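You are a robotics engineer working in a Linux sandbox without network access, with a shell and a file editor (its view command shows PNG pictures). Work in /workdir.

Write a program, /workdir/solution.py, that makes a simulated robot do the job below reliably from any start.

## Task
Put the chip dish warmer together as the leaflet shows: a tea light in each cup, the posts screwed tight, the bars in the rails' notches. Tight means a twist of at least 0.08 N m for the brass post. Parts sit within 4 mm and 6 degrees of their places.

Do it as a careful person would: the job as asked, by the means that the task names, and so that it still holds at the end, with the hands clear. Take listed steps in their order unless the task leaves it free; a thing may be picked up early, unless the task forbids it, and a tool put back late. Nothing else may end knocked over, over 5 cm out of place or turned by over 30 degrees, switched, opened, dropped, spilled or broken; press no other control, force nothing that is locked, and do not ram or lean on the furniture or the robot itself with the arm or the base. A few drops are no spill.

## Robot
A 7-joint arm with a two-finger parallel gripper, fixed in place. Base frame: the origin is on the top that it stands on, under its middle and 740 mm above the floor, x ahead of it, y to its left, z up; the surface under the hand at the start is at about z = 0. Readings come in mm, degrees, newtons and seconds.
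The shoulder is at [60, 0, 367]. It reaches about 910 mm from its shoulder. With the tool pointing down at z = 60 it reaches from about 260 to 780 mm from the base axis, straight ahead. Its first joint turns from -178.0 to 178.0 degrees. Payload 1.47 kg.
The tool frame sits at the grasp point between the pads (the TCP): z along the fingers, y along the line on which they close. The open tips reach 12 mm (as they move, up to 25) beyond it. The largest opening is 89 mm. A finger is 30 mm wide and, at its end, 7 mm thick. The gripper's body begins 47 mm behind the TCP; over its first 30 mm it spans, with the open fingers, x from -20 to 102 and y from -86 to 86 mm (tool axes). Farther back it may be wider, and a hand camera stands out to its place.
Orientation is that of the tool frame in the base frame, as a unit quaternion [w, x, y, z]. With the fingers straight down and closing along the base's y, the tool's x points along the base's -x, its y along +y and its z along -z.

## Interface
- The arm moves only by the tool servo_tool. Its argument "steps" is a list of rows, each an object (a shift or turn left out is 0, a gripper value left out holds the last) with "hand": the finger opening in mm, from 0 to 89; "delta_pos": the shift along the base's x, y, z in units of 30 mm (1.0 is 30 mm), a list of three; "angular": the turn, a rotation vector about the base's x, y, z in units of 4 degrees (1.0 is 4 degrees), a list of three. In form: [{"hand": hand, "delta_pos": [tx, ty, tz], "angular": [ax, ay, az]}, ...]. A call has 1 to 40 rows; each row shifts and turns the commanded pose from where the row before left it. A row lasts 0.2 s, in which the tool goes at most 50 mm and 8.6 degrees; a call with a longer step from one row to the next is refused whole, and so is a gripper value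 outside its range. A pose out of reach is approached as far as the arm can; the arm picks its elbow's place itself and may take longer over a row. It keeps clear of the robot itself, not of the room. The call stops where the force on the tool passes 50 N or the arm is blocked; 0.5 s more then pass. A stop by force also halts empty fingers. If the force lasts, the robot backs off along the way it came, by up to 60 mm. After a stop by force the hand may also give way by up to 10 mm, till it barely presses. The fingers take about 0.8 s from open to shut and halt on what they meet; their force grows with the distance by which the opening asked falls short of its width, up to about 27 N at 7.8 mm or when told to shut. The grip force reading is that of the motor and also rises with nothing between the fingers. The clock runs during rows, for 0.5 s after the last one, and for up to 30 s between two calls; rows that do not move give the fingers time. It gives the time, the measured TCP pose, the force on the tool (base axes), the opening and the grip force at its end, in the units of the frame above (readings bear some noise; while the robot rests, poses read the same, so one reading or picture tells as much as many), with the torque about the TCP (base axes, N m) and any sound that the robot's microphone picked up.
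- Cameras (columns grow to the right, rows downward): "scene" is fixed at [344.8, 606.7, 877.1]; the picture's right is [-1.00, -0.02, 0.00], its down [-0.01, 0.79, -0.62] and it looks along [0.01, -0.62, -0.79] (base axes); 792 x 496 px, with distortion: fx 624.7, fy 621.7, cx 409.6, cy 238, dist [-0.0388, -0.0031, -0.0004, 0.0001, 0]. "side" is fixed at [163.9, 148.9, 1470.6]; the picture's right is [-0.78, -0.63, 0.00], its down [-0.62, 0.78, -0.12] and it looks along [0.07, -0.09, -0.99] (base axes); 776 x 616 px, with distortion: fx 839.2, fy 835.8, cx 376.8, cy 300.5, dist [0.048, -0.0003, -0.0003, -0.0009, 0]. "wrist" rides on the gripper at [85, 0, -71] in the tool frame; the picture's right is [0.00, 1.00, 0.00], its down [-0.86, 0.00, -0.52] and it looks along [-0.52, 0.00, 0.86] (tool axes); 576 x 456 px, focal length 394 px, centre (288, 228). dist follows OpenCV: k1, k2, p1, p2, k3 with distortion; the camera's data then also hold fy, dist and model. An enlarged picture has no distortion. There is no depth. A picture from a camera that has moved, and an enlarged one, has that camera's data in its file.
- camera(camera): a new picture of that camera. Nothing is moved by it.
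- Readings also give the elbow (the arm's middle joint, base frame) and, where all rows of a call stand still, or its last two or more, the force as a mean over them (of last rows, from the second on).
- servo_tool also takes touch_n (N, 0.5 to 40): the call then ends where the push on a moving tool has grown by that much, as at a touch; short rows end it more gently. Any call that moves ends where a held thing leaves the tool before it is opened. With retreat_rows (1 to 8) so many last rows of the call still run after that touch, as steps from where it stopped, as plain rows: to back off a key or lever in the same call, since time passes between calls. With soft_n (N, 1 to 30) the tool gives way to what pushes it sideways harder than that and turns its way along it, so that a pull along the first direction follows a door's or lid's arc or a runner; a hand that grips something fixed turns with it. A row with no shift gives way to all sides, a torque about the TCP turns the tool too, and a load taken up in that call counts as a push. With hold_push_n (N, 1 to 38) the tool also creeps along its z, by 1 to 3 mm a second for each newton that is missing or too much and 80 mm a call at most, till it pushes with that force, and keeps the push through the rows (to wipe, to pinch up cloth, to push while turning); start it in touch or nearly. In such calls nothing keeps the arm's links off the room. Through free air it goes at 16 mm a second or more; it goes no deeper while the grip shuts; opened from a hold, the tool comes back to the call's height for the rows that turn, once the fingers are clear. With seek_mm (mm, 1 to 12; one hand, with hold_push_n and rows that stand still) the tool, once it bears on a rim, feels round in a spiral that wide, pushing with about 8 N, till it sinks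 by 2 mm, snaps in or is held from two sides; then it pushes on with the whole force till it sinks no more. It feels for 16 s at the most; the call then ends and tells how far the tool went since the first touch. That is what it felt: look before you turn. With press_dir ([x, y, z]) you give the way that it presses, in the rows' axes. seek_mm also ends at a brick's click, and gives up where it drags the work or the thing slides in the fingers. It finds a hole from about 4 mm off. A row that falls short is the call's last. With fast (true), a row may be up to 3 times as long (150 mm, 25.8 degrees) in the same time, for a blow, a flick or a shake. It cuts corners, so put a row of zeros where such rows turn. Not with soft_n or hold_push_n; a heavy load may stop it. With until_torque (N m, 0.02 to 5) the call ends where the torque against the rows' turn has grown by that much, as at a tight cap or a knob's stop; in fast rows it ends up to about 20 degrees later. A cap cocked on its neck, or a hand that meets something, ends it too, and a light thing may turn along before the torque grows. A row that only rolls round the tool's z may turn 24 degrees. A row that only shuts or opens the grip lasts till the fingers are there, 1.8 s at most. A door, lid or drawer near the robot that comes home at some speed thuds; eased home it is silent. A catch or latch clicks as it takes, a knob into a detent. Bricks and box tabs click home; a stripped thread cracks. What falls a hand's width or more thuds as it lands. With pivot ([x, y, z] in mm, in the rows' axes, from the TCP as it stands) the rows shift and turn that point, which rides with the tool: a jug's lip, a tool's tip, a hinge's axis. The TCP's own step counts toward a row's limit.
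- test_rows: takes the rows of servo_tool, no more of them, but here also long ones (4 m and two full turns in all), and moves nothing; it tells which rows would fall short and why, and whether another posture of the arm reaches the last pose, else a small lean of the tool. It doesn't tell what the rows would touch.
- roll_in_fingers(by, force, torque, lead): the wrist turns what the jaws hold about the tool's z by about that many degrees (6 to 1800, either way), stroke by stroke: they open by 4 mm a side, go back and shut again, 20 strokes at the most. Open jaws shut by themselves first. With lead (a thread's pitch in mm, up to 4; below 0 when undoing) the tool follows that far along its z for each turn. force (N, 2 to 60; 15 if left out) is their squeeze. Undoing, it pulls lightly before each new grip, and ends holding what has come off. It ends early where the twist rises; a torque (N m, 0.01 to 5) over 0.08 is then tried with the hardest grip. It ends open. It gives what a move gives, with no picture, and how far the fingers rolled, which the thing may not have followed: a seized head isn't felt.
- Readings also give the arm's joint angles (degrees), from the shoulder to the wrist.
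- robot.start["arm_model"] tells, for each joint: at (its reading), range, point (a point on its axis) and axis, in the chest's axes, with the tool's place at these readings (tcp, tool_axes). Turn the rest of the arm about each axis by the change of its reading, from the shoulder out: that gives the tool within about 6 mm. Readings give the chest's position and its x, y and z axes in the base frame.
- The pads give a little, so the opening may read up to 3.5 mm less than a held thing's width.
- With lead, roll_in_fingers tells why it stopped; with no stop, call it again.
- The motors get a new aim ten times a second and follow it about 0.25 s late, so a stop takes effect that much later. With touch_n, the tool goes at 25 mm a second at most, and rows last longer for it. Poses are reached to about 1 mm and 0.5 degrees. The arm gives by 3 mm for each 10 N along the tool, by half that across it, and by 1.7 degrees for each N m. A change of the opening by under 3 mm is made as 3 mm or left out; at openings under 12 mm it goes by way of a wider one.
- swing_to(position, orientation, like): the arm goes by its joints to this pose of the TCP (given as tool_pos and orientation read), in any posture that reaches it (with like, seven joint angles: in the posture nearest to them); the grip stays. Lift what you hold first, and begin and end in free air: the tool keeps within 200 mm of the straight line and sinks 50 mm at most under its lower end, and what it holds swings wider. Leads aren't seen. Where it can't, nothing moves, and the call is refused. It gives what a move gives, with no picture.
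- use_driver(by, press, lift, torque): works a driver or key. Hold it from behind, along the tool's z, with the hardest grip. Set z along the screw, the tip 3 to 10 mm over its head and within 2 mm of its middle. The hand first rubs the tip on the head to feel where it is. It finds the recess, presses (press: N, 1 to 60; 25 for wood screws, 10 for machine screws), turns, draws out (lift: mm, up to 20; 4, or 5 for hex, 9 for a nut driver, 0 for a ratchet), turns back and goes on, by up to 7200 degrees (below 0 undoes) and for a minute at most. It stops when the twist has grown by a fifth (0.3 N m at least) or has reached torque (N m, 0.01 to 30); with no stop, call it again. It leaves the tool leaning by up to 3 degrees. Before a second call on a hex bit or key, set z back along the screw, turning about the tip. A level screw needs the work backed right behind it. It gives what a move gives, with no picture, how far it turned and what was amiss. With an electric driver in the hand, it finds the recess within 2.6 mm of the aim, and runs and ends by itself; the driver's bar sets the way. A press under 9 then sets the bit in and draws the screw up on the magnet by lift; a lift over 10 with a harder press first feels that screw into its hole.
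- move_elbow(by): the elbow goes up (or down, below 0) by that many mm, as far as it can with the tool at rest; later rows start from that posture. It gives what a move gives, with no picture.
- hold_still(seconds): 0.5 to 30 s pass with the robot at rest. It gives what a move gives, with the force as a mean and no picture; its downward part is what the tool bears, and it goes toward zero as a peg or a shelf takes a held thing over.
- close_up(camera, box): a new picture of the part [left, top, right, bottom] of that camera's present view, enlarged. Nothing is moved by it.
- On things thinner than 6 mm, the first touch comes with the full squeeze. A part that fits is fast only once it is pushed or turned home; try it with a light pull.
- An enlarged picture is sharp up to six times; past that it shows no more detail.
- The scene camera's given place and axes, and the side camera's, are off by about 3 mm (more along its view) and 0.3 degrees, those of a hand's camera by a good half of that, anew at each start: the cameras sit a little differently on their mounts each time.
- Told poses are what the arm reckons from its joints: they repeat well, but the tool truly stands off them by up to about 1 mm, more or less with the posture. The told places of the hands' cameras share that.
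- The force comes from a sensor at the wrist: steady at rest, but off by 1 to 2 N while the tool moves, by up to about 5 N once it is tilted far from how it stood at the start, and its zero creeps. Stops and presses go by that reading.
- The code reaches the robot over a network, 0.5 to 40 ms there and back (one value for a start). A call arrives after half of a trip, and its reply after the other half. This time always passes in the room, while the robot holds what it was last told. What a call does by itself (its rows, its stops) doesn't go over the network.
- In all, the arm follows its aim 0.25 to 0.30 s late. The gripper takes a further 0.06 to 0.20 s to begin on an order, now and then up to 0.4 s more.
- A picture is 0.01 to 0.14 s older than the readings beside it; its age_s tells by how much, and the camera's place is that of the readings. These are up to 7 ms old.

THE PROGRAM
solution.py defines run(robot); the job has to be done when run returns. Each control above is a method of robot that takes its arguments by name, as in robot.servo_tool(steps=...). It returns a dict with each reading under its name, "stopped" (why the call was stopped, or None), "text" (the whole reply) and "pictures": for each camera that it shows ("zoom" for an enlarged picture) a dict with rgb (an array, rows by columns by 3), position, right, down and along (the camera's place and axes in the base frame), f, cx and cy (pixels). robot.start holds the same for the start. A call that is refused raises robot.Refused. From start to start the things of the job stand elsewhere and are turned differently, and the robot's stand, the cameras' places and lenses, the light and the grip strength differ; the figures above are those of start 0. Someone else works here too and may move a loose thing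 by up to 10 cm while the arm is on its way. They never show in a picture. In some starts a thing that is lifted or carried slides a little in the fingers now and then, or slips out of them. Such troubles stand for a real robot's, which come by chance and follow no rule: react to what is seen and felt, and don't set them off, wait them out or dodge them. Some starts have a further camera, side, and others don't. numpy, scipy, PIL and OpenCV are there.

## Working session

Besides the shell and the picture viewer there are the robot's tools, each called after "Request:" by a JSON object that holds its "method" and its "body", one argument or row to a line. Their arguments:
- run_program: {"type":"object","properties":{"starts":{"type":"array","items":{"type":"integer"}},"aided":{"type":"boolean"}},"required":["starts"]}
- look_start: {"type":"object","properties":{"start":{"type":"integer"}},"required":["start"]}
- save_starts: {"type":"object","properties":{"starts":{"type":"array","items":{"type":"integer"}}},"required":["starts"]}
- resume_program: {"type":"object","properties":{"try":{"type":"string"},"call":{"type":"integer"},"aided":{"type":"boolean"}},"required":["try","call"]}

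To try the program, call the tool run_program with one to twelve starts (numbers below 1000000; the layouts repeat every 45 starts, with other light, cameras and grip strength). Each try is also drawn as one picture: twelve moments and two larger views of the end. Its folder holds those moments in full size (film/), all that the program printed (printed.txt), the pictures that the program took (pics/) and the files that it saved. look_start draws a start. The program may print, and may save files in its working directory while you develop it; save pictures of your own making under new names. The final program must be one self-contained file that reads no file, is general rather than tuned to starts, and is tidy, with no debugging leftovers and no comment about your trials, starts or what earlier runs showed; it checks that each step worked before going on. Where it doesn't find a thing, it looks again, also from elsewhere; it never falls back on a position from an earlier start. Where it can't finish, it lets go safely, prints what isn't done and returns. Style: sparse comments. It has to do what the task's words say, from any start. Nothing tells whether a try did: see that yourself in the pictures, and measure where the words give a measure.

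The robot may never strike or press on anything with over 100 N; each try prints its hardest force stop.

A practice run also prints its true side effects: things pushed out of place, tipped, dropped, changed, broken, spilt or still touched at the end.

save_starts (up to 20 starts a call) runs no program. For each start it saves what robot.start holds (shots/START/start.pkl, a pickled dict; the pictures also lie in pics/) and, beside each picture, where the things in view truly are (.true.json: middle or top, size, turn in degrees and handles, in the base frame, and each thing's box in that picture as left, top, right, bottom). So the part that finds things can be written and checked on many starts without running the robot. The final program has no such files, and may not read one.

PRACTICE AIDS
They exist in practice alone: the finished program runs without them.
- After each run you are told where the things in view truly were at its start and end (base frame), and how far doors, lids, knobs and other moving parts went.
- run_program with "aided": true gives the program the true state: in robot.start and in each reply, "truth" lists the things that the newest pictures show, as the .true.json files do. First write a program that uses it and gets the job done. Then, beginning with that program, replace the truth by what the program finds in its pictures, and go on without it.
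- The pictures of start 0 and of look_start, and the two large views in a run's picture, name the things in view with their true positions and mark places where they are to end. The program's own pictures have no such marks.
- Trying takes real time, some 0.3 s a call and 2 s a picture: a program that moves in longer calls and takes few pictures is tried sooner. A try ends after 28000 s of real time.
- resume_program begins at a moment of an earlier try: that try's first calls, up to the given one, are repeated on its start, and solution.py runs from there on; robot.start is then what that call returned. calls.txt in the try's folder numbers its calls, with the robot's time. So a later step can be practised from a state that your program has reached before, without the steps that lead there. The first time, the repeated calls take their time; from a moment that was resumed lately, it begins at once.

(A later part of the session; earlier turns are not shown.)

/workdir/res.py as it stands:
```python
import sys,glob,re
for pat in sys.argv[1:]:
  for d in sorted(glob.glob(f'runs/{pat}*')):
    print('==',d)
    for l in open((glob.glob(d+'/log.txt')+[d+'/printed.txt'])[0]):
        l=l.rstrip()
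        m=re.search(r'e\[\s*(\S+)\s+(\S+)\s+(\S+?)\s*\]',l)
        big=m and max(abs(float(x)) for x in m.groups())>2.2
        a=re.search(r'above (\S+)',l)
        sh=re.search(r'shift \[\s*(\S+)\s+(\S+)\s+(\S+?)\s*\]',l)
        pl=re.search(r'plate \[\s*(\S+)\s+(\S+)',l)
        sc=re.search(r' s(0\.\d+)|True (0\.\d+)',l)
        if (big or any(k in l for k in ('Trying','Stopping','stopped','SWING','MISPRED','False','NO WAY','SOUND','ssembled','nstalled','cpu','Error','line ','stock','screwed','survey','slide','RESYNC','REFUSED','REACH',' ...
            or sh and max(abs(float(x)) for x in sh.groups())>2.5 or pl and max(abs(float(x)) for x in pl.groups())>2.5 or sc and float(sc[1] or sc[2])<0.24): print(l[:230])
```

Request:
{"method": "run_program", "body": {
  "starts": [63,98,58,6,7,9,15,17,22,26,31,35],
  "aided": true
}}

```text
start 63: the program ran to its end; ended at 830 s after 398 calls; force stops 1, the hardest at 50 N; side effects: none; picture: runs/049_start63/film.png
truly, at the start (base frame, mm): candle cup middle [556.0, 97.0, 17.0], turned -136.0 degrees; tea light middle [538.0, 205.0, 18.0], turned 97.0 degrees; candle cup middle [497.0, 138.0, 17.0], turned 140.0 degrees; tea light middle [619.0, 128.0, 17.0], turned -47.0 degrees; candle cup middle [455.0, -54.0, 17.0], turned 49.0 degrees; tea light middle [365.0, 59.0, 20.0], turned -39.0 degrees; notched rail middle [231.0, -312.0, 18.0], turned 38.0 degrees; notched rail middle [122.0, -334.0, 18.0], turned -135.0 degrees; grid bar middle [99.0, -191.0, 18.0], turned -135.0 degrees; grid bar middle [59.0, -231.0, 18.0], turned -135.0 degrees; grid bar middle [20.0, -270.0, 18.0], turned -135.0 degrees; grid bar middle [-48.0, -344.0, 18.0], turned -131.0 degrees; brass post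 middle [514.0, 267.0, 11.0], turned -60.0 degrees; brass post middle [391.0, 208.0, 21.0], turned -152.0 degrees; brass post middle [395.0, 106.0, 21.0], turned -94.0 degrees; brass post middle [328.0, 146.0, 21.0], turned 12.0 degrees
truly, at the end (base frame, mm): candle cup middle [298.0, -110.0, 31.0], turned 136.0 degrees; tea light middle [297.0, -110.0, 38.0], turned 58.0 degrees; candle cup middle [325.0, -56.0, 31.0], turned 138.0 degrees; tea light middle [324.0, -55.0, 38.0], turned -11.0 degrees; candle cup middle [272.0, -163.0, 31.0], turned 17.0 degrees; tea light middle [271.0, -162.0, 38.0], turned -101.0 degrees; notched rail middle [249.0, -85.0, 82.0], turned 64.0 degrees; notched rail middle [348.0, -134.0, 82.0], turned -116.0 degrees; grid bar middle [331.0, -42.0, 90.0], turned -116.0 degrees; grid bar middle [265.0, -177.0, 90.0], turned -116.0 degrees; grid bar middle [288.0, -132.0, 90.0], turned -117.0 degrees; grid bar middle [307.0, -86.0, 90.0], turned -116.0 degrees; brass post middle [301.0, -232.0, 57.0], turned -53.0 degrees; brass post middle [396.0, -37.0, 57.0], turned -38.0 degrees; brass post middle [201.0, -183.0, 57.0], turned -63.0 degrees; brass post middle [295.0, 12.0, 57.0], turned -5.0 degrees
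#45 Trying again: the grip missed the cup.
#55 Trying again: stopped in row 4: the held thing left the tool; the commanded pose is now the measured one.
#398 All assembled.

start 98: the program ran to its end; ended at 853 s after 448 calls; force stops 0; side effects: none; picture: runs/049_start98/film.png
truly, at the start (base frame, mm): candle cup middle [367.0, 587.0, 17.0], turned -36.0 degrees; tea light middle [207.0, 470.0, 20.0], turned -142.0 degrees; candle cup middle [388.0, 490.0, 17.0], turned 38.0 degrees; tea light middle [270.0, 490.0, 20.0], turned -90.0 degrees; candle cup middle [395.0, 408.0, 17.0], turned 162.0 degrees; tea light middle [231.0, 391.0, 20.0], turned -46.0 degrees; notched rail middle [399.0, -122.0, 18.0], turned 86.0 degrees; notched rail middle [323.0, -50.0, 18.0], turned -90.0 degrees; grid bar middle [205.0, 35.0, 18.0], turned -90.0 degrees; grid bar middle [202.0, -200.0, 9.0], turned 95.0 degrees; grid bar middle [205.0, -77.0, 18.0], turned -90.0 degrees; grid bar middle [205.0, -133.0, 18.0], turned -90.0 degrees; brass post middle [38.0, 550.0, 11.0], turned -157.0 degrees; brass post middle [78.0, 441.0, 11.0], turned 126.0 degrees; brass post middle [100.0, 479.0, 15.0], turned -141.0 degrees; brass post middle [141.0, 434.0, 21.0], turned 125.0 degrees
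truly, at the end (base frame, mm): candle cup middle [268.0, 295.0, 31.0], turned -26.0 degrees; tea light middle [285.0, 236.0, 38.0], turned -155.0 degrees; candle cup middle [285.0, 237.0, 31.0], turned 43.0 degrees; tea light middle [268.0, 294.0, 38.0], turned -112.0 degrees; candle cup middle [299.0, 179.0, 31.0], turned 149.0 degrees; tea light middle [298.0, 179.0, 38.0], turned -77.0 degrees; notched rail middle [338.0, 251.0, 82.0], turned -76.0 degrees; notched rail middle [230.0, 223.0, 82.0], turned 104.0 degrees; grid bar middle [289.0, 213.0, 90.0], turned -76.0 degrees; grid bar middle [265.0, 311.0, 90.0], turned 104.0 degrees; grid bar middle [278.0, 262.0, 90.0], turned -76.0 degrees; grid bar middle [302.0, 165.0, 90.0], turned -76.0 degrees; brass post middle [203.0, 328.0, 57.0], turned 180.0 degrees; brass post middle [311.0, 356.0, 57.0], turned 168.0 degrees; brass post middle [365.0, 147.0, 57.0], turned -59.0 degrees; brass post middle [257.0, 119.0, 57.0], turned 50.0 degrees
#83 Trying again: the grip missed the tea light.
#303 Trying again: the post won't tighten.
#421 All assembled.

start 58: the program ran to its end; ended at 701 s after 357 calls; force stops 0; side effects: none; picture: runs/049_start58/film.png
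truly, at the start (base frame, mm): candle cup middle [602.0, 115.0, 17.0], turned 63.0 degrees; tea light middle [539.0, 188.0, 20.0], turned -125.0 degrees; candle cup middle [520.0, 47.0, 17.0], turned -107.0 degrees; tea light middle [465.0, 133.0, 20.0], turned 162.0 degrees; candle cup middle [419.0, -116.0, 17.0], turned 59.0 degrees; tea light middle [410.0, 28.0, 20.0], turned -135.0 degrees; notched rail middle [168.0, -380.0, 18.0], turned -135.0 degrees; notched rail middle [122.0, -334.0, 18.0], turned -135.0 degrees; grid bar middle [99.0, -191.0, 18.0], turned -135.0 degrees; grid bar middle [59.0, -231.0, 18.0], turned -135.0 degrees; grid bar middle [20.0, -270.0, 18.0], turned -135.0 degrees; grid bar middle [-20.0, -310.0, 18.0], turned -135.0 degrees; brass post middle [492.0, 287.0, 11.0], turned 23.0 degrees; brass post middle [344.0, 87.0, 21.0], turned -172.0 degrees; brass post middle [356.0, 144.0, 21.0], turned -60.0 degrees; brass post middle [409.0, 117.0, 21.0], turned -169.0 degrees
truly, at the end (base frame, mm): candle cup middle [323.0, -56.0, 31.0], turned 69.0 degrees; tea light middle [323.0, -57.0, 38.0], turned -121.0 degrees; candle cup middle [271.0, -165.0, 31.0], turned -145.0 degrees; tea light middle [271.0, -164.0, 38.0], turned 105.0 degrees; candle cup middle [297.0, -111.0, 31.0], turned -1.0 degrees; tea light middle [296.0, -112.0, 38.0], turned -128.0 degrees; notched rail middle [246.0, -87.0, 82.0], turned -116.0 degrees; notched rail middle [346.0, -135.0, 82.0], turned -116.0 degrees; grid bar middle [328.0, -43.0, 90.0], turned -116.0 degrees; grid bar middle [263.0, -178.0, 90.0], turned -115.0 degrees; grid bar middle [284.0, -134.0, 90.0], turned -116.0 degrees; grid bar middle [307.0, -89.0, 90.0], turned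 -116.0 degrees; brass post middle [394.0, -37.0, 57.0], turned -27.0 degrees; brass post middle [301.0, -232.0, 57.0], turned 102.0 degrees; brass post middle [200.0, -183.0, 57.0], turned -64.0 degrees; brass post middle [293.0, 11.0, 57.0], turned 165.0 degrees
#357 All assembled.

start 6: the program ran to its end; ended at 800 s after 401 calls; force stops 0; side effects: none; picture: runs/049_start6/film.png
truly, at the start (base frame, mm): candle cup middle [532.0, 118.0, 17.0], turned 53.0 degrees; tea light middle [636.0, 53.0, 20.0], turned 53.0 degrees; candle cup middle [527.0, 25.0, 17.0], turned -135.0 degrees; tea light middle [449.0, 98.0, 20.0], turned 90.0 degrees; candle cup middle [437.0, -103.0, 17.0], turned -128.0 degrees; tea light middle [410.0, 28.0, 20.0], turned -135.0 degrees; notched rail middle [168.0, -380.0, 18.0], turned -135.0 degrees; notched rail middle [122.0, -334.0, 18.0], turned -135.0 degrees; grid bar middle [99.0, -191.0, 18.0], turned -135.0 degrees; grid bar middle [59.0, -231.0, 18.0], turned -135.0 degrees; grid bar middle [20.0, -270.0, 18.0], turned -135.0 degrees; grid bar middle [-20.0, -310.0, 18.0], turned -135.0 degrees; brass post middle [497.0, 232.0, 21.0], turned -49.0 degrees; brass post middle [297.0, 157.0, 15.0], turned 6.0 degrees; brass post middle [377.0, 209.0, 21.0], turned -95.0 degrees; brass post middle [359.0, 114.0, 21.0], turned -35.0 degrees
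truly, at the end (base frame, mm): candle cup middle [298.0, -111.0, 31.0], turned -50.0 degrees; tea light middle [298.0, -111.0, 38.0], turned 62.0 degrees; candle cup middle [274.0, -165.0, 31.0], turned -179.0 degrees; tea light middle [274.0, -165.0, 38.0], turned 45.0 degrees; candle cup middle [323.0, -55.0, 31.0], turned -96.0 degrees; tea light middle [323.0, -55.0, 38.0], turned -119.0 degrees; notched rail middle [247.0, -88.0, 82.0], turned -114.0 degrees; notched rail middle [349.0, -134.0, 82.0], turned -114.0 degrees; grid bar middle [329.0, -42.0, 90.0], turned -114.0 degrees; grid bar middle [267.0, -179.0, 90.0], turned -114.0 degrees; grid bar middle [287.0, -133.0, 90.0], turned -114.0 degrees; grid bar middle [309.0, -88.0, 90.0], turned -114.0 degrees; brass post middle [291.0, 11.0, 57.0], turned 159.0 degrees; brass post middle [202.0, -186.0, 57.0], turned 175.0 degrees; brass post middle [393.0, -36.0, 57.0], turned -5.0 degrees; brass post middle [304.0, -232.0, 57.0], turned 132.0 degrees
#163 Trying again: stopped in row 5: the force on the tool changed by as much as was asked; the commanded pose now lies on the row's line, as far along as the tool got.
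#232 Trying again: the post is not where it was.
#367 Trying again: stopped in row 4: the held thing left the tool; the commanded pose is now the measured one.
#401 All assembled.

start 7: the program ran to its end; ended at 739 s after 355 calls; force stops 0; side effects: none; picture: runs/049_start7/film.png
truly, at the start (base frame, mm): candle cup middle [465.0, 142.0, 17.0], turned 47.0 degrees; tea light middle [534.0, 176.0, 20.0], turned 61.0 degrees; candle cup middle [564.0, -23.0, 17.0], turned 10.0 degrees; tea light middle [623.0, 21.0, 17.0], turned 104.0 degrees; candle cup middle [462.0, -71.0, 17.0], turned 46.0 degrees; tea light middle [373.0, 54.0, 20.0], turned 44.0 degrees; notched rail middle [168.0, -380.0, 18.0], turned -135.0 degrees; notched rail middle [122.0, -334.0, 18.0], turned -135.0 degrees; grid bar middle [99.0, -191.0, 18.0], turned -135.0 degrees; grid bar middle [59.0, -231.0, 18.0], turned -135.0 degrees; grid bar middle [20.0, -270.0, 18.0], turned -135.0 degrees; grid bar middle [-20.0, -310.0, 18.0], turned -135.0 degrees; brass post middle [521.0, 263.0, 11.0], turned 88.0 degrees; brass post middle [407.0, 119.0, 21.0], turned -140.0 degrees; brass post middle [343.0, 203.0, 12.0], turned -136.0 degrees; brass post middle [293.0, 162.0, 11.0], turned 139.0 degrees
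truly, at the end (base frame, mm): candle cup middle [274.0, -168.0, 31.0], turned -9.0 degrees; tea light middle [273.0, -167.0, 38.0], turned 4.0 degrees; candle cup middle [299.0, -113.0, 31.0], turned 15.0 degrees; tea light middle [324.0, -58.0, 38.0], turned 53.0 degrees; candle cup middle [324.0, -58.0, 31.0], turned 75.0 degrees; tea light middle [299.0, -114.0, 38.0], turned 16.0 degrees; notched rail middle [247.0, -90.0, 82.0], turned -115.0 degrees; notched rail middle [348.0, -136.0, 82.0], turned -115.0 degrees; grid bar middle [329.0, -45.0, 90.0], turned -115.0 degrees; grid bar middle [267.0, -181.0, 90.0], turned -115.0 degrees; grid bar middle [288.0, -136.0, 90.0], turned -114.0 degrees; grid bar middle [308.0, -91.0, 90.0], turned -115.0 degrees; brass post middle [293.0, 9.0, 57.0], turned 23.0 degrees; brass post middle [394.0, -38.0, 57.0], turned -31.0 degrees; brass post middle [304.0, -234.0, 57.0], turned 123.0 degrees; brass post middle [202.0, -187.0, 57.0], turned 20.0 degrees
#355 All assembled.

start 9: the program ran to its end; ended at 757 s after 357 calls; force stops 0; side effects: none; picture: runs/049_start9/film.png
truly, at the start (base frame, mm): candle cup middle [491.0, 49.0, 17.0], turned -72.0 degrees; tea light middle [583.0, -20.0, 17.0], turned 52.0 degrees; candle cup middle [394.0, 11.0, 17.0], turned 41.0 degrees; tea light middle [469.0, 115.0, 20.0], turned -132.0 degrees; candle cup middle [396.0, -150.0, 17.0], turned 64.0 degrees; tea light middle [501.0, 203.0, 20.0], turned 177.0 degrees; notched rail middle [128.0, -433.0, 18.0], turned -132.0 degrees; notched rail middle [122.0, -334.0, 18.0], turned -135.0 degrees; grid bar middle [99.0, -191.0, 18.0], turned -135.0 degrees; grid bar middle [59.0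, -231.0, 18.0], turned -135.0 degrees; grid bar middle [20.0, -270.0, 18.0], turned -135.0 degrees; grid bar middle [-20.0, -310.0, 18.0], turned -135.0 degrees; brass post middle [447.0, 239.0, 21.0], turned -131.0 degrees; brass post middle [365.0, 88.0, 21.0], turned -176.0 degrees; brass post middle [378.0, 200.0, 21.0], turned 134.0 degrees; brass post middle [330.0, 144.0, 21.0], turned -67.0 degrees
truly, at the end (base frame, mm): candle cup middle [270.0, -169.0, 31.0], turned -123.0 degrees; tea light middle [321.0, -63.0, 38.0], turned 11.0 degrees; candle cup middle [321.0, -62.0, 31.0], turned 17.0 degrees; tea light middle [269.0, -169.0, 38.0], turned 173.0 degrees; candle cup middle [295.0, -116.0, 31.0], turned 113.0 degrees; tea light middle [295.0, -115.0, 38.0], turned 101.0 degrees; notched rail middle [346.0, -140.0, 82.0], turned -116.0 degrees; notched rail middle [245.0, -91.0, 82.0], turned -116.0 degrees; grid bar middle [327.0, -48.0, 90.0], turned -116.0 degrees; grid bar middle [263.0, -182.0, 90.0], turned -116.0 degrees; grid bar middle [283.0, -137.0, 90.0], turned -116.0 degrees; grid bar middle [306.0, -92.0, 90.0], turned -116.0 degrees; brass post middle [393.0, -43.0, 57.0], turned 129.0 degrees; brass post middle [292.0, 6.0, 57.0], turned 147.0 degrees; brass post middle [298.0, -237.0, 57.0], turned -69.0 degrees; brass post middle [197.0, -188.0, 57.0], turned -65.0 degrees
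#356 All assembled.

start 15: the program ran to its end; ended at 861 s after 415 calls; force stops 0; side effects: none; picture: runs/049_start15/film.png
truly, at the start (base frame, mm): candle cup middle [564.0, 107.0, 17.0], turned 98.0 degrees; tea light middle [515.0, 170.0, 20.0], turned 94.0 degrees; candle cup middle [527.0, 25.0, 17.0], turned -135.0 degrees; tea light middle [594.0, -9.0, 17.0], turned -114.0 degrees; candle cup middle [380.0, -139.0, 17.0], turned 48.0 degrees; tea light middle [669.0, 79.0, 16.0], turned 141.0 degrees; notched rail middle [168.0, -380.0, 18.0], turned -135.0 degrees; notched rail middle [122.0, -334.0, 18.0], turned -135.0 degrees; grid bar middle [99.0, -191.0, 18.0], turned -135.0 degrees; grid bar middle [59.0, -231.0, 18.0], turned -135.0 degrees; grid bar middle [20.0, -270.0, 18.0], turned -135.0 degrees; grid bar middle [-20.0, -310.0, 18.0], turned -135.0 degrees; brass post middle [377.0, 233.0, 11.0], turned 61.0 degrees; brass post middle [347.0, 60.0, 21.0], turned 45.0 degrees; brass post middle [244.0, 158.0, 11.0], turned -21.0 degrees; brass post middle [299.0, 177.0, 11.0], turned 161.0 degrees
truly, at the end (base frame, mm): candle cup middle [324.0, -55.0, 31.0], turned 112.0 degrees; tea light middle [272.0, -163.0, 38.0], turned 41.0 degrees; candle cup middle [273.0, -164.0, 31.0], turned -177.0 degrees; tea light middle [299.0, -111.0, 38.0], turned -151.0 degrees; candle cup middle [299.0, -110.0, 31.0], turned -18.0 degrees; tea light middle [325.0, -55.0, 38.0], turned -180.0 degrees; notched rail middle [348.0, -133.0, 82.0], turned -116.0 degrees; notched rail middle [248.0, -85.0, 82.0], turned -116.0 degrees; grid bar middle [330.0, -41.0, 90.0], turned -115.0 degrees; grid bar middle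 [266.0, -177.0, 90.0], turned -116.0 degrees; grid bar middle [286.0, -131.0, 90.0], turned -115.0 degrees; grid bar middle [307.0, -85.0, 90.0], turned -116.0 degrees; brass post middle [201.0, -184.0, 57.0], turned 93.0 degrees; brass post middle [395.0, -37.0, 57.0], turned 108.0 degrees; brass post middle [302.0, -232.0, 57.0], turned 164.0 degrees; brass post middle [294.0, 11.0, 57.0], turned -26.0 degrees
#315 Trying again: the rail is not where it was.
#414 All assembled.

start 17: the program ran to its end; ended at 772 s after 379 calls; force stops 0; side effects: none; picture: runs/049_start17/film.png
truly, at the start (base frame, mm): candle cup middle [597.0, 118.0, 17.0], turned -97.0 degrees; tea light middle [587.0, -18.0, 17.0], turned -149.0 degrees; candle cup middle [527.0, 25.0, 17.0], turned -135.0 degrees; tea light middle [486.0, 171.0, 20.0], turned -18.0 degrees; candle cup middle [470.0, -8.0, 17.0], turned 134.0 degrees; tea light middle [465.0, 91.0, 20.0], turned 176.0 degrees; notched rail middle [168.0, -380.0, 18.0], turned -135.0 degrees; notched rail middle [122.0, -334.0, 18.0], turned -135.0 degrees; grid bar middle [99.0, -191.0, 18.0], turned -135.0 degrees; grid bar middle [59.0, -231.0, 18.0], turned -135.0 degrees; grid bar middle [20.0, -270.0, 18.0], turned -135.0 degrees; grid bar middle [-37.0, -338.0, 18.0], turned -159.0 degrees; brass post middle [448.0, 243.0, 21.0], turned 151.0 degrees; brass post middle [427.0, 139.0, 21.0], turned -170.0 degrees; brass post middle [361.0, 79.0, 21.0], turned 151.0 degrees; brass post middle [271.0, 156.0, 11.0], turned -98.0 degrees
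truly, at the end (base frame, mm): candle cup middle [299.0, -110.0, 31.0], turned -78.0 degrees; tea light middle [325.0, -56.0, 38.0], turned -157.0 degrees; candle cup middle [273.0, -165.0, 31.0], turned -175.0 degrees; tea light middle [273.0, -165.0, 38.0], turned -79.0 degrees; candle cup middle [325.0, -56.0, 31.0], turned 151.0 degrees; tea light middle [298.0, -110.0, 38.0], turned -141.0 degrees; notched rail middle [248.0, -88.0, 82.0], turned -115.0 degrees; notched rail middle [349.0, -136.0, 82.0], turned -115.0 degrees; grid bar middle [329.0, -44.0, 90.0], turned -115.0 degrees; grid bar middle [265.0, -179.0, 90.0], turned -116.0 degrees; grid bar middle [309.0, -89.0, 90.0], turned -115.0 degrees; grid bar middle [288.0, -135.0, 90.0], turned -115.0 degrees; brass post middle [202.0, -184.0, 57.0], turned 74.0 degrees; brass post middle [396.0, -37.0, 57.0], turned 89.0 degrees; brass post middle [294.0, 11.0, 57.0], turned 151.0 degrees; brass post middle [303.0, -232.0, 57.0], turned 83.0 degrees
#111 Trying again: the post is not where it was.
#379 All assembled.

start 22: the program ran to its end; ended at 724 s after 351 calls; force stops 0; side effects: none; picture: runs/049_start22/film.png
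truly, at the start (base frame, mm): candle cup middle [670.0, 82.0, 14.0], turned 16.0 degrees; tea light middle [565.0, 90.0, 20.0], turned 131.0 degrees; candle cup middle [552.0, -3.0, 17.0], turned -46.0 degrees; tea light middle [457.0, 122.0, 20.0], turned -113.0 degrees; candle cup middle [470.0, -81.0, 17.0], turned 152.0 degrees; tea light middle [428.0, 47.0, 20.0], turned 121.0 degrees; notched rail middle [209.0, -317.0, 18.0], turned -138.0 degrees; notched rail middle [122.0, -334.0, 18.0], turned -135.0 degrees; grid bar middle [99.0, -191.0, 18.0], turned -135.0 degrees; grid bar middle [59.0, -231.0, 18.0], turned -135.0 degrees; grid bar middle [20.0, -270.0, 18.0], turned -135.0 degrees; grid bar middle [-18.0, -333.0, 18.0], turned 74.0 degrees; brass post middle [505.0, 271.0, 11.0], turned 26.0 degrees; brass post middle [344.0, 205.0, 12.0], turned 83.0 degrees; brass post middle [310.0, 159.0, 18.0], turned 61.0 degrees; brass post middle [368.0, 160.0, 21.0], turned 115.0 degrees
truly, at the end (base frame, mm): candle cup middle [324.0, -56.0, 31.0], turned 54.0 degrees; tea light middle [297.0, -111.0, 38.0], turned 135.0 degrees; candle cup middle [273.0, -164.0, 31.0], turned -77.0 degrees; tea light middle [273.0, -164.0, 38.0], turned -161.0 degrees; candle cup middle [298.0, -111.0, 31.0], turned -172.0 degrees; tea light middle [325.0, -56.0, 38.0], turned 128.0 degrees; notched rail middle [248.0, -87.0, 82.0], turned -116.0 degrees; notched rail middle [348.0, -135.0, 82.0], turned -116.0 degrees; grid bar middle [265.0, -178.0, 90.0], turned -115.0 degrees; grid bar middle [310.0, -88.0, 90.0], turned -116.0 degrees; grid bar middle [289.0, -135.0, 90.0], turned -116.0 degrees; grid bar middle [331.0, -44.0, 90.0], turned 64.0 degrees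; brass post middle [201.0, -183.0, 57.0], turned -166.0 degrees; brass post middle [295.0, 12.0, 57.0], turned 116.0 degrees; brass post middle [302.0, -232.0, 57.0], turned 19.0 degrees; brass post middle [396.0, -37.0, 57.0], turned 115.0 degrees
#309 Trying again: the bar doesn't sit right.
#350 All assembled.

start 26: the program ran to its end; ended at 1439 s after 714 calls; force stops 0; side effects: none; picture: runs/049_start26/film.png
truly, at the start (base frame, mm): candle cup middle [620.0, 89.0, 17.0], turned -16.0 degrees; tea light middle [530.0, 166.0, 20.0], turned 156.0 degrees; candle cup middle [527.0, 25.0, 17.0], turned -135.0 degrees; tea light middle [489.0, 89.0, 20.0], turned -120.0 degrees; candle cup middle [333.0, -209.0, 17.0], turned -172.0 degrees; tea light middle [403.0, 65.0, 20.0], turned -39.0 degrees; notched rail middle [168.0, -380.0, 18.0], turned -135.0 degrees; notched rail middle [122.0, -334.0, 18.0], turned -135.0 degrees; grid bar middle [99.0, -191.0, 18.0], turned -135.0 degrees; grid bar middle [59.0, -231.0, 18.0], turned -135.0 degrees; grid bar middle [20.0, -270.0, 18.0], turned -135.0 degrees; grid bar middle [-20.0, -310.0, 18.0], turned -135.0 degrees; brass post middle [471.0, 328.0, 11.0], turned -70.0 degrees; brass post middle [340.0, 189.0, 18.0], turned 80.0 degrees; brass post middle [283.0, 152.0, 14.0], turned 91.0 degrees; brass post middle [308.0, 80.0, 21.0], turned 168.0 degrees
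truly, at the end (base frame, mm): candle cup middle [285.0, -124.0, 31.0], turned -15.0 degrees; tea light middle [256.0, -175.0, 38.0], turned 90.0 degrees; candle cup middle [256.0, -176.0, 31.0], turned 177.0 degrees; tea light middle [284.0, -125.0, 38.0], turned -119.0 degrees; candle cup middle [315.0, -72.0, 31.0], turned -112.0 degrees; tea light middle [316.0, -71.0, 38.0], turned -31.0 degrees; notched rail middle [178.0, -354.0, 21.0], turned -133.0 degrees; notched rail middle [334.0, -150.0, 82.0], turned -119.0 degrees; grid bar middle [99.0, -191.0, 18.0], turned -135.0 degrees; grid bar middle [59.0, -231.0, 18.0], turned -135.0 degrees; grid bar middle [20.0, -270.0, 18.0], turned -135.0 degrees; grid bar middle [-20.0, -310.0, 18.0], turned -135.0 degrees; brass post middle [280.0, -245.0, 57.0], turned -146.0 degrees; brass post middle [387.0, -57.0, 57.0], turned -27.0 degrees; brass post middle [183.0, -190.0, 57.0], turned -32.0 degrees; brass post middle [289.0, -2.0, 57.0], turned 21.0 degrees
#126 Trying again: stopped in row 5: the held thing left the tool; the commanded pose is now the measured one.
#150 Trying again: stopped in row 8: the held thing left the tool; the commanded pose is now the measured one.
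#295 Trying again: stopped in row 4: the held thing left the tool; the commanded pose is now the measured one.
#363 Trying again: stopped in row 5: the held thing left the tool; the commanded pose is now the measured one.
#404 Trying again: no rail is to be seen.
#442 Trying again: no rail is to be seen.
#480 Trying again: no rail is to be seen.
#518 Trying again: no rail is to be seen.
#556 Trying again: no rail is to be seen.
#594 Trying again: no rail is to be seen.
#633 Trying again: no rail is to be seen.
#671 Trying again: no rail is to be seen.
#709 Trying again: no rail is to be seen.
#713 Stopping: too many setbacks.
#714 Not installed: 1 x rail, 4 x bar

start 31: the program ran to its end; ended at 795 s after 400 calls; force stops 0; side effects: none; picture: runs/049_start31/film.png
truly, at the start (base frame, mm): candle cup middle [591.0, 117.0, 17.0], turned 51.0 degrees; tea light middle [498.0, 161.0, 20.0], turned -105.0 degrees; candle cup middle [527.0, 25.0, 17.0], turned -135.0 degrees; tea light middle [443.0, 120.0, 20.0], turned 135.0 degrees; candle cup middle [333.0, -194.0, 17.0], turned -54.0 degrees; tea light middle [666.0, 81.0, 17.0], turned -126.0 degrees; notched rail middle [168.0, -380.0, 18.0], turned -135.0 degrees; notched rail middle [122.0, -334.0, 18.0], turned -135.0 degrees; grid bar middle [99.0, -191.0, 18.0], turned -135.0 degrees; grid bar middle [59.0, -231.0, 18.0], turned -135.0 degrees; grid bar middle [20.0, -270.0, 18.0], turned -135.0 degrees; grid bar middle [-20.0, -310.0, 18.0], turned -135.0 degrees; brass post middle [399.0, 279.0, 11.0], turned 50.0 degrees; brass post middle [351.0, 213.0, 12.0], turned 69.0 degrees; brass post middle [393.0, 181.0, 21.0], turned -69.0 degrees; brass post middle [382.0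, 95.0, 21.0], turned -30.0 degrees
truly, at the end (base frame, mm): candle cup middle [297.0, -111.0, 31.0], turned 69.0 degrees; tea light middle [296.0, -111.0, 38.0], turned -160.0 degrees; candle cup middle [272.0, -165.0, 31.0], turned -175.0 degrees; tea light middle [271.0, -164.0, 38.0], turned 79.0 degrees; candle cup middle [323.0, -57.0, 31.0], turned -4.0 degrees; tea light middle [322.0, -57.0, 38.0], turned -131.0 degrees; notched rail middle [248.0, -86.0, 82.0], turned -116.0 degrees; notched rail middle [349.0, -135.0, 82.0], turned -116.0 degrees; grid bar middle [330.0, -43.0, 90.0], turned -116.0 degrees; grid bar middle [264.0, -178.0, 90.0], turned -116.0 degrees; grid bar middle [286.0, -133.0, 90.0], turned -116.0 degrees; grid bar middle [310.0, -88.0, 90.0], turned -117.0 degrees; brass post middle [295.0, 11.0, 57.0], turned 16.0 degrees; brass post middle [200.0, -183.0, 57.0], turned 63.0 degrees; brass post middle [396.0, -39.0, 57.0], turned 160.0 degrees; brass post middle [300.0, -233.0, 57.0], turned -177.0 degrees
#131 Trying again: the tea light doesn't sit right.
#399 All assembled.

start 35: the program ran to its end; ended at 759 s after 380 calls; force stops 0; side effects: none; picture: runs/049_start35/film.png
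truly, at the start (base frame, mm): candle cup middle [516.0, 205.0, 17.0], turned -43.0 degrees; tea light middle [607.0, 3.0, 17.0], turned 105.0 degrees; candle cup middle [595.0, 154.0, 14.0], turned -144.0 degrees; tea light middle [448.0, 141.0, 20.0], turned -60.0 degrees; candle cup middle [432.0, -118.0, 17.0], turned -150.0 degrees; tea light middle [477.0, 67.0, 20.0], turned -102.0 degrees; notched rail middle [168.0, -380.0, 18.0], turned -135.0 degrees; notched rail middle [122.0, -334.0, 18.0], turned -135.0 degrees; grid bar middle [-42.0, -342.0, 18.0], turned -141.0 degrees; grid bar middle [59.0, -231.0, 18.0], turned -135.0 degrees; grid bar middle [20.0, -270.0, 18.0], turned -135.0 degrees; grid bar middle [-20.0, -310.0, 18.0], turned -135.0 degrees; brass post middle [426.0, 224.0, 21.0], turned -144.0 degrees; brass post middle [320.0, 130.0, 21.0], turned -107.0 degrees; brass post middle [302.0, 187.0, 11.0], turned 21.0 degrees; brass post middle [379.0, 113.0, 21.0], turned -56.0 degrees
truly, at the end (base frame, mm): candle cup middle [325.0, -56.0, 31.0], turned -159.0 degrees; tea light middle [325.0, -56.0, 38.0], turned 83.0 degrees; candle cup middle [299.0, -110.0, 31.0], turned -132.0 degrees; tea light middle [273.0, -165.0, 38.0], turned -111.0 degrees; candle cup middle [273.0, -165.0, 31.0], turned -173.0 degrees; tea light middle [298.0, -110.0, 38.0], turned -178.0 degrees; notched rail middle [248.0, -88.0, 82.0], turned -115.0 degrees; notched rail middle [350.0, -135.0, 82.0], turned -115.0 degrees; grid bar middle [268.0, -179.0, 90.0], turned -115.0 degrees; grid bar middle [310.0, -89.0, 90.0], turned -115.0 degrees; grid bar middle [288.0, -134.0, 90.0], turned -115.0 degrees; grid bar middle [332.0, -43.0, 90.0],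 turned -115.0 degrees; brass post middle [294.0, 11.0, 57.0], turned 161.0 degrees; brass post middle [304.0, -232.0, 57.0], turned -65.0 degrees; brass post middle [203.0, -185.0, 57.0], turned -69.0 degrees; brass post middle [396.0, -36.0, 57.0], turned 145.0 degrees
#45 Trying again: stopped in row 6: the held thing left the tool; the commanded pose is now the measured one.
#380 All assembled.
```

```bash
cd /workdir; python3 res.py 049_start63 049_start98 049_start6/ 049_start26 | grep -v "SWING True\|screwed True\|stock" | cut -c1-200 | head -120
```

```text
== runs/049_start63
  #11 plate [-1.  -4.3 -0.2] 0.01 s0.38 f0.98
-- #11 t=17 survey
  #27 servo_tool stopped: stopped in row 10: the force on the tool passed its limit at 50 N (the readings are from after the stop); the  [-2.8, 2.0, 1.8]
  #28 dragged ((-108.0, -56.0, 0), array([ 302.06589777, -233.28088175,   24.00313534]))
  #30 plate [  6.5 -13.3  -0.2] 7.05 s0.41 f0.98
  #39 dragged ((-108.0, -56.0, 0), array([ 302.06589777, -233.28088175,   24.00313534]))
  #41 plate [  3.4 -26.6  -0.2] 12.02 s0.42 f0.98
-- #41 t=99 slide_plate
Trying again: the grip missed the cup.
  #55 servo_tool stopped: stopped in row 4: the held thing left the tool; the commanded pose is now the measured one [-0.3, -0.1, 0.2]
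Trying again: stopped in row 4: the held thing left the tool; the commanded pose is now the measured one.
  #117 load tea light shift [ 0.6 -0.1  0. ] [-0.  -0.1 -0. ] e[1.  0.8 2.4] tilt 0/3 w 37.7 s0.36 f0.38
  #125 MISPREDICT [-146.   47.   87.  168.  -78.   38.  -17.] -> [-139.   88.  131.  154.  -49.   96.  -11.] foreseen [-159.   69.  137.  156.  -35.   78.  -27.]
  #341 above 13.7 F [ 0.1  0.4 -1. ] J [ 15. -55. -97. 171. -53.  45.  95.]
  #342 servo_tool stopped: stopped in row 3: it sank and bears again, or is held from two sides; the commanded pose is now the measured o [0.9, 0.5, -1.2]
  #344 seated rail True 0.44 f0.57 [-1.2  0.7 -0.1] [-0.1 -0.2 -0.5] e[ 2.5  1.2 -0.2] tilt 0/0
  #352 load bar shift [ 2.7  0.  -0.7] [-0.  -2.1  0.1] e[ 2.4 -0.8  1.1] tilt 2/0 w 9.9 s0.29 f1.00
  #357 above 4.3 F [-0.3  0.6 -1.7] J [ 39. -59. -90. 165. -83.  59.  49.]
  #361 RESYNC [ 0.2  1.2 -2.5] [ 0.  -0.3 -2. ] [ -12.  -63. -104.  144.  -83.   60.  -10.]
  #367 load bar shift [ 4.9  0.1 -0.6] [ 0.  -1.3  0.3] e[ 4.3 -1.9  0.4] tilt 1/0 w 9.9 s0.28 f0.99
  #369 above 7.3 F [ 0.4  0.4 -1.5] J [ 48. -40. -85. 166. -72.  42.  55.]
  #370 servo_tool stopped: stopped in row 3: it sank and bears again, or is held from two sides; the commanded pose is now the measured o [0.3, 0.8, -1.7]
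  #372 seated bar True 0.29 f0.98 [-1.3  0.3  1.2] [ 0.6 -2.4 -0.1] e[ 3.  -0.8 -0.4] tilt 0/0
All assembled.
{'camera': [83.0, 0.0, 133.0], 'servo_tool': [304.0, 797.0, 1550.0], 'swing_to': [11.0, 33.0, 43.0]} cpu 79
== runs/049_start98
  #11 plate [-8.2  0.2 -0. ] -0.15 s0.49 f0.98
-- #11 t=16 survey
  #20 dragged ((-108.0, -56.0, 0), array([366.26700043, 149.76145345,  23.99038797]))
  #22 plate [ 14.5 -31.   -0.4] 17.06 s0.52 f0.98
  #33 dragged ((108.0, -56.0, 0), array([310.91588651, 358.54903404,  24.00992052]))
  #37 plate [ 1.6 -5.2 -0.1] -2.13 s0.50 f0.98
-- #37 t=92 slide_plate
  #70 RESYNC [-1.8 -1.5 -0.8] [ 0.1  0.1 -0.1] [-33.  51.  71. 150. -91.  40.  42.]
Trying again: the grip missed the tea light.
  #122 RESYNC [ 0.2  2.  -0.3] [-0.3 -0.2  0.5] [-26.  45.  73. 144. -70.  47.  42.]
  #270 REFUSED swing_to it found no way there; nothing moved
  #270 SWING False [ 26.  49.  71.  81. -25. 110.  38.] -> [ 26.  49.  71.  81. -25. 110.  38.] off 192.0 0s w37
  #270 REFUSED swing_to it found no way there; nothing moved
  #270 SWING False [ 26.  49.  71.  81. -25. 110.  38.] -> [ 26.  49.  71.  81. -25. 110.  38.] off 192.0 0s w37
  #273 REFUSED swing_to it found no way there; nothing moved
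  #273 SWING False [ -9.  62. 111. 124. -55.  90.  46.] -> [ -9.  62. 111. 124. -55.  90.  46.] off 233.0 0s w44
  #281 REFUSED swing_to it found no way there; nothing moved
  #281 SWING False [ -9.  62. 111. 124. -55.  90.  45.] -> [ -9.  62. 111. 124. -55.  90.  45.] off 168.0 0s w22
  #281 REFUSED swing_to it found no way there; nothing moved
  #281 SWING False [ -9.  62. 111. 124. -55.  90.  45.] -> [ -9.  62. 111. 124. -55.  90.  45.] off 170.0 0s w22
  #281 REFUSED swing_to it found no way there; nothing moved
  #281 SWING False [ -9.  62. 111. 124. -55.  90.  45.] -> [ -9.  62. 111. 124. -55.  90.  45.] off 170.0 0s w22
  #281 REFUSED swing_to it found no way there; nothing moved
  #281 SWING False [ -9.  62. 111. 124. -55.  90.  45.] -> [ -9.  62. 111. 124. -55.  90.  45.] off 232.0 0s w22
  #281 REFUSED swing_to it found no way there; nothing moved
  #281 SWING False [ -9.  62. 111. 124. -55.  90.  45.] -> [ -9.  62. 111. 124. -55.  90.  45.] off 169.0 0s w22
  #281 REFUSED swing_to it found no way there; nothing moved
  #281 SWING False [ -9.  62. 111. 124. -55.  90.  45.] -> [ -9.  62. 111. 124. -55.  90.  45.] off 233.0 0s w22
  #282 MISPREDICT [ -9.  62. 111. 124. -55.  90.  45.] -> [-121.   15.  142.  175.  -28.   20.   12.] foreseen [-84.  80.  89. 169. -88.  80.  47.]
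  #283 REFUSED swing_to it found no way there; nothing moved
  #283 SWING False [-122.   54.  158.  157.  -18.   76.   12.] -> [-122.   54.  158.  157.  -18.   76.   12.] off 224.0 0s w21
  #283 REFUSED swing_to it found no way there; nothing moved
  #283 SWING False [-122.   54.  158.  157.  -18.   76.   12.] -> [-122.   54.  158.  157.  -18.   76.   12.] off 231.0 0s w21
  #283 REFUSED swing_to it found no way there; nothing moved
  #283 SWING False [-122.   54.  158.  157.  -18.   76.   12.] -> [-122.   54.  158.  157.  -18.   76.   12.] off 238.0 0s w21
  #283 REFUSED swing_to it found no way there; nothing moved
  #283 SWING False [-122.   54.  158.  157.  -18.   76.   12.] -> [-122.   54.  158.  157.  -18.   76.   12.] off 279.0 0s w21
  #283 REFUSED swing_to it found no way there; nothing moved
  #283 SWING False [-122.   54.  158.  157.  -18.   76.   12.] -> [-122.   54.  158.  157.  -18.   76.   12.] off 243.0 0s w21
  #283 REFUSED swing_to it found no way there; nothing moved
  #283 SWING False [-122.   54.  158.  157.  -18.   76.   12.] -> [-122.   54.  158.  157.  -18.   76.   12.] off 280.0 0s w21
  #290 above 9.5 F [ 0.1  0.3 -0.9] J [-116.    4.  141.  175.  -17.    9.    5.]
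  #291 servo_tool stopped: stopped in row 3: the arm was blocked (arm near the robot's body); the commanded pose is now the measured one [0.5, 1.3, -1.8]
  #293 REFUSED swing_to it found no way there; nothing moved
  #293 SWING False [-123.   54.  159.  157.  -17.   76.   12.] -> [-123.   54.  159.  157.  -17.   76.   12.] off 225.0 0s w21
  #293 REFUSED swing_to it found no way there; nothing moved
  #293 SWING False [-123.   54.  159.  157.  -17.   76.   12.] -> [-123.   54.  159.  157.  -17.   76.   12.] off 233.0 0s w21
  #293 REFUSED swing_to it found no way there; nothing moved
  #293 SWING False [-123.   54.  159.  157.  -17.   76.   12.] -> [-123.   54.  159.  157.  -17.   76.   12.] off 239.0 0s w21
  #293 REFUSED swing_to it found no way there; nothing moved
  #293 SWING False [-123.   54.  159.  157.  -17.   76.   12.] -> [-123.   54.  159.  157.  -17.   76.   12.] off 244.0 0s w21
  #293 REFUSED swing_to it found no way there; nothing moved
  #293 SWING False [-123.   54.  159.  157.  -17.   76.   12.] -> [-123.   54.  159.  157.  -17.   76.   12.] off 280.0 0s w21
  #293 REFUSED swing_to it found no way there; nothing moved
  #293 SWING False [-123.   54.  159.  157.  -17.   76.   12.] -> [-123.   54.  159.  157.  -17.   76.   12.] off 281.0 0s w21
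  #295 REFUSED swing_to it found no way there; nothing moved
  #295 SWING False [-123.   55.  159.  158.  -17.   76.   12.] -> [-123.   55.  159.  158.  -17.   76.   12.] off 225.0 0s w21
  #295 REFUSED swing_to it found no way there; nothing moved
  #295 SWING False [-123.   55.  159.  158.  -17.   76.   12.] -> [-123.   55.  159.  158.  -17.   76.   12.] off 233.0 0s w21
  #295 REFUSED swing_to it found no way there; nothing moved
  #295 SWING False [-123.   55.  159.  158.  -17.   76.   12.] -> [-123.   55.  159.  158.  -17.   76.   12.] off 239.0 0s w21
  #295 REFUSED swing_to it found no way there; nothing moved
  #295 SWING False [-123.   55.  159.  158.  -17.   76.   12.] -> [-123.   55.  159.  158.  -17.   76.   12.] off 244.0 0s w21
  #295 REFUSED swing_to it found no way there; nothing moved
  #295 SWING False [-123.   55.  159.  158.  -17.   76.   12.] -> [-123.   55.  159.  158.  -17.   76.   12.] off 280.0 0s w21
  #295 REFUSED swing_to it found no way there; nothing moved
  #295 SWING False [-123.   55.  159.  158.  -17.   76.   12.] -> [-123.   55.  159.  158.  -17.   76.   12.] off 281.0 0s w21
  #300 servo_tool stopped: stopped in row 6: the arm was blocked (arm near the robot's body); the commanded pose is now the measured one [0.2, 0.4, -1.7]
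  #300 above 4.8 F [ 0.2  0.4 -1.7] J [-116.    2.  144.  176.  -10.    6.    1.]
  #301 servo_tool stopped: stopped in row 3: the arm was blocked (arm near the robot's body); the commanded pose is now the measured one [2.1, 2.4, -9.5]
  #302 servo_tool stopped: stopped in row 4: the arm was blocked (arm near the robot's body); the commanded pose is now the measured one [-0.3, 0.0, 0.3]
  #302 screwed False -111:0.01!J-8 [-111.   -0.  144.  175.    5.    5.   -8.] elbow 660
Trying again: the post won't tighten.
  #312 refit post e[-2.8 -1.9 -3.5] tilt 0/0 s0.46 f0.90
  #411 load bar shift [0. 0. 0.] [0. 0. 0.] e[-0.2  0.5  0.6] tilt 20/20 w 16.0 s0.21 f1.00
All assembled.
{'camera': [80.0, 0.0, 123.0], 'servo_tool': [329.0, 817.0, 1472.0], 'swing_to': [12.0, 36.0, 47.0]} cpu 76
== runs/049_start6/calls.txtTraceback (most recent call last):
  File "/workdir/res.py", line 5, in <module>
    for l in open((glob.glob(d+'/log.txt')+[d+'/printed.txt'])[0]):
             ~~~~^^^^^^^^^^^^^^^^^^^^^^^^^^^^^^^^^^^^^^^^^^^^^^^^^
NotADirectoryError: [Errno 20] Not a directory: 'runs/049_start6/calls.txt/printed.txt'
```

View /workdir/runs/049_start26/film.png

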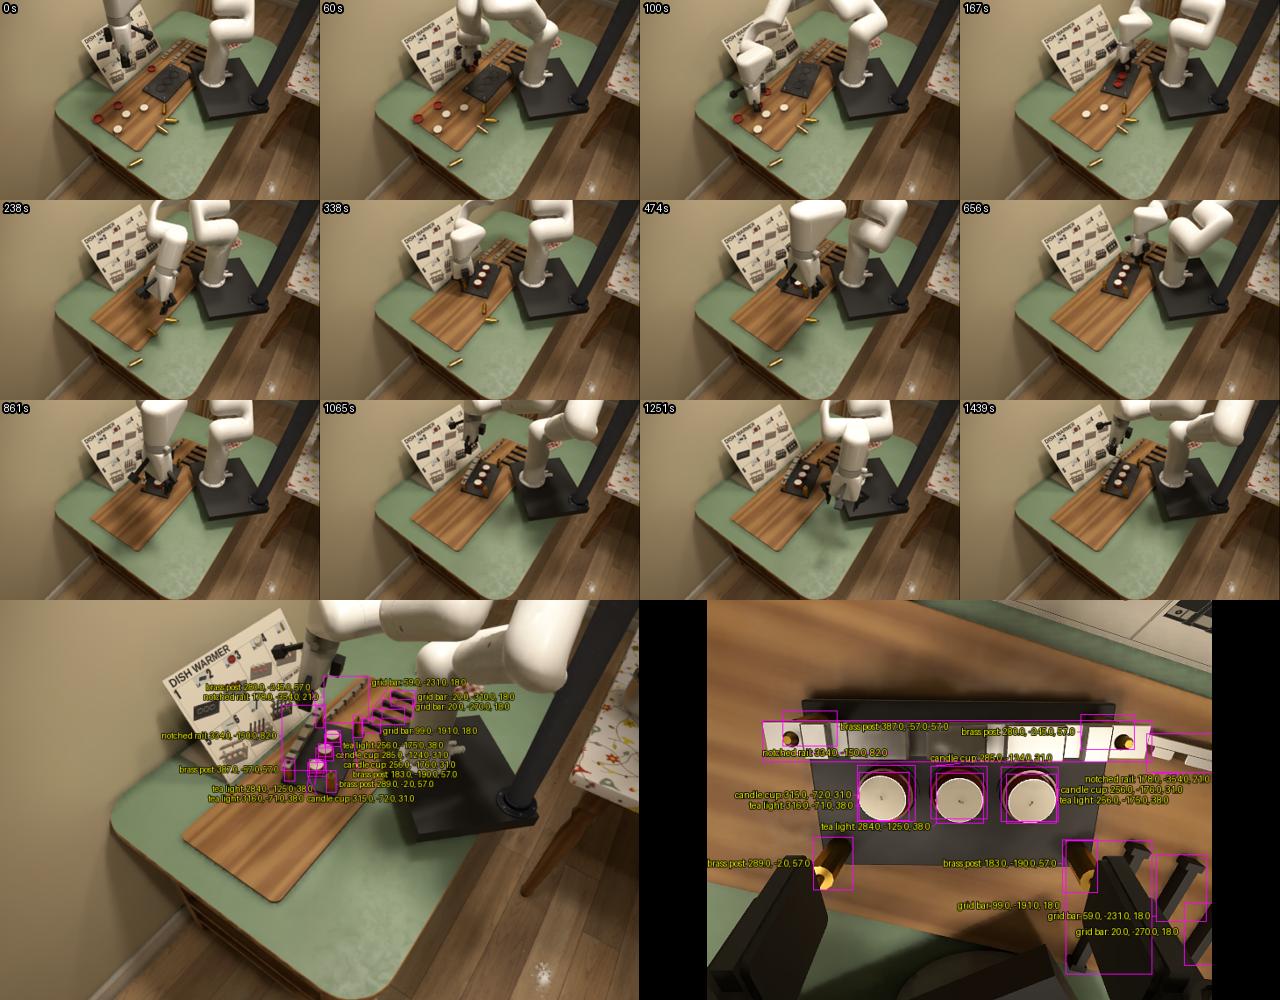

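```bash
cd /workdir && sed -n '/#110/,/#375/p' runs/049_start26/log.txt | cut -c1-200 | grep -v "seated\|plate \[" | head -120
```

```text
(no output)
```

```bash
cd /workdir && grep -n "#2[3-8][0-9]" runs/049_start98/log.txt | grep -v REFUSED | cut -c1-200 | head -40; sed -n 20,32p runs/049_start63/calls.txt | cut -c1-300; grep -n "#2[0-9] " runs/049_start63/log.txt | cut -c1-250
```

```text
102:  #231 refit post e[ 0.1  0.3 -0.5] tilt 0/0 s0.53 f0.95 
103:  #236 picked post at [206. 400.  43.] lean 0 twist 5 w 22.1 Fz -1.3
104:  #238 load post shift [-0.1 -0.1  0. ] [0. 0. 0.] e[-0.2 -0.4 -0.1] tilt 0/0 w 22.1 s0.54 f0.90
105:  #238 plate [1.4 1.  0. ] 0.29 s0.37 f0.99
106:  #240 above -0.1 F [ 0.4  0.3 -2.8] J [-59.  55.  74. 148. -82.  53.  46.]
107:  #254 screwed True -166:0.00 240:0.01 -240:-0.01 240:0.00 -240:0.00 240:0.01 -240:0.00 240:0.02 -240:0.00 240:-0.04!J-13 6:0.11 6:0.14 6:0.22 41:0.00 [-60.  58.  75. 148. -83.  55.  46.] elbow 51
108:  #256 seated post True 0.49 f0.87 [-0.3  0.2  0.5] [-0.2 -0.1 -0.1] e[ 0.4  0.1 -0.7] tilt 0/0
109:-- #256 t=521 insert
110:  #258 refit post e[-0.2 -0.2 -0.1] tilt 90/90 s0.66 f0.97 pin 0.66
111:  #260 SWING True [-23.  60. 117. 141. -66.  67.  47.] -> [-27.  52. 124. 139. -42.  79.  37.] off 1.0 1s w89
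112:  #262 refit post e[-0.3 -0.1 -0.1] tilt 90/90 s0.52 f0.95 s0.65 f0.96 pin 0.67
113:  #264 picked post at [141. 434.  21.] lean 55 twist -45 w 22.1 Fz -2.6
114:  #266 load post shift [ 0.2 -0.  -0. ] [-0.  0.  0.] e[-0.3  0.2 -0.2] tilt 0/0 w 22.1 s0.74 f0.88
115:  #268 above 0.1 F [-0.4 -2.3  0.9] J [ 28.  69.  56.  96. -42.  81.  40.]
116:-- #269 t=545 set down
118:  #270 SWING False [ 26.  49.  71.  81. -25. 110.  38.] -> [ 26.  49.  71.  81. -25. 110.  38.] off 192.0 0s w37
120:  #270 SWING False [ 26.  49.  71.  81. -25. 110.  38.] -> [ 26.  49.  71.  81. -25. 110.  38.] off 192.0 0s w37
121:  #271 SWING True [ 26.  49.  71.  81. -25. 110.  38.] -> [-21.  68. 121. 138. -53.  92.  47.] off 2.0 2s w37
123:  #273 SWING False [ -9.  62. 111. 124. -55.  90.  46.] -> [ -9.  62. 111. 124. -55.  90.  46.] off 233.0 0s w44
124:  #275 refit post e[ 0.1 -0.2 -0.4] tilt 0/0 s0.54 f0.95 
125:  #280 picked post at [155. 401.  43.] lean -1 twist -1 w 21.6 Fz -1.7
127:  #281 SWING False [ -9.  62. 111. 124. -55.  90.  45.] -> [ -9.  62. 111. 124. -55.  90.  45.] off 168.0 0s w22
129:  #281 SWING False [ -9.  62. 111. 124. -55.  90.  45.] -> [ -9.  62. 111. 124. -55.  90.  45.] off 170.0 0s w22
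131:  #281 SWING False [ -9.  62. 111. 124. -55.  90.  45.] -> [ -9.  62. 111. 124. -55.  90.  45.] off 170.0 0s w22
133:  #281 SWING False [ -9.  62. 111. 124. -55.  90.  45.] -> [ -9.  62. 111. 124. -55.  90.  45.] off 232.0 0s w22
135:  #281 SWING False [ -9.  62. 111. 124. -55.  90.  45.] -> [ -9.  62. 111. 124. -55.  90.  45.] off 169.0 0s w22
137:  #281 SWING False [ -9.  62. 111. 124. -55.  90.  45.] -> [ -9.  62. 111. 124. -55.  90.  45.] off 233.0 0s w22
138:  #282 MISPREDICT [ -9.  62. 111. 124. -55.  90.  45.] -> [-121.   15.  142.  175.  -28.   20.   12.] foreseen [-84.  80.  89. 169. -88.  80.  47.]
140:  #283 SWING False [-122.   54.  158.  157.  -18.   76.   12.] -> [-122.   54.  158.  157.  -18.   76.   12.] off 224.0 0s w21
142:  #283 SWING False [-122.   54.  158.  157.  -18.   76.   12.] -> [-122.   54.  158.  157.  -18.   76.   12.] off 231.0 0s w21
144:  #283 SWING False [-122.   54.  158.  157.  -18.   76.   12.] -> [-122.   54.  158.  157.  -18.   76.   12.] off 238.0 0s w21
146:  #283 SWING False [-122.   54.  158.  157.  -18.   76.   12.] -> [-122.   54.  158.  157.  -18.   76.   12.] off 279.0 0s w21
148:  #283 SWING False [-122.   54.  158.  157.  -18.   76.   12.] -> [-122.   54.  158.  157.  -18.   76.   12.] off 243.0 0s w21
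150:  #283 SWING False [-122.   54.  158.  157.  -18.   76.   12.] -> [-122.   54.  158.  157.  -18.   76.   12.] off 280.0 0s w21
151:  #285 load post shift [ 1.  -0.   0.3] [-0.  -0.2  0. ] e[0.2 0.3 1.9] tilt 1/1 w 21.3 s0.49 f0.97
152:  #285 plate [-0.1 -0.5 -0. ] -0.35 s0.57 f0.99
20 62.6 s servo_tool
21 64.4 s servo_tool
22 66.3 s servo_tool
23 68.2 s servo_tool
24 68.2 s camera
25 70.9 s servo_tool
26 72.2 s servo_tool
27 74.6 s servo_tool
28 76.6 s servo_tool
29 79.9 s servo_tool
30 79.9 s camera
31 84.1 s servo_tool
32 84.1 s camera
8:  #21 above 0.4 F [ 0.  -0.1 -1.9] J [  47.  -44. -128.  140.  -75.   34.  117.]
9:-- #22 t=66 set down
10:  #24 plate [ 0.1  0.6 -0. ] 0.16 s0.33 f0.99
11:  #27 servo_tool stopped: stopped in row 10: the force on the tool passed its limit at 50 N (the readings are from after the stop); the  [-2.8, 2.0, 1.8]
12:  #28 dragged ((-108.0, -56.0, 0), array([ 302.06589777, -233.28088175,   24.00313534]))
```

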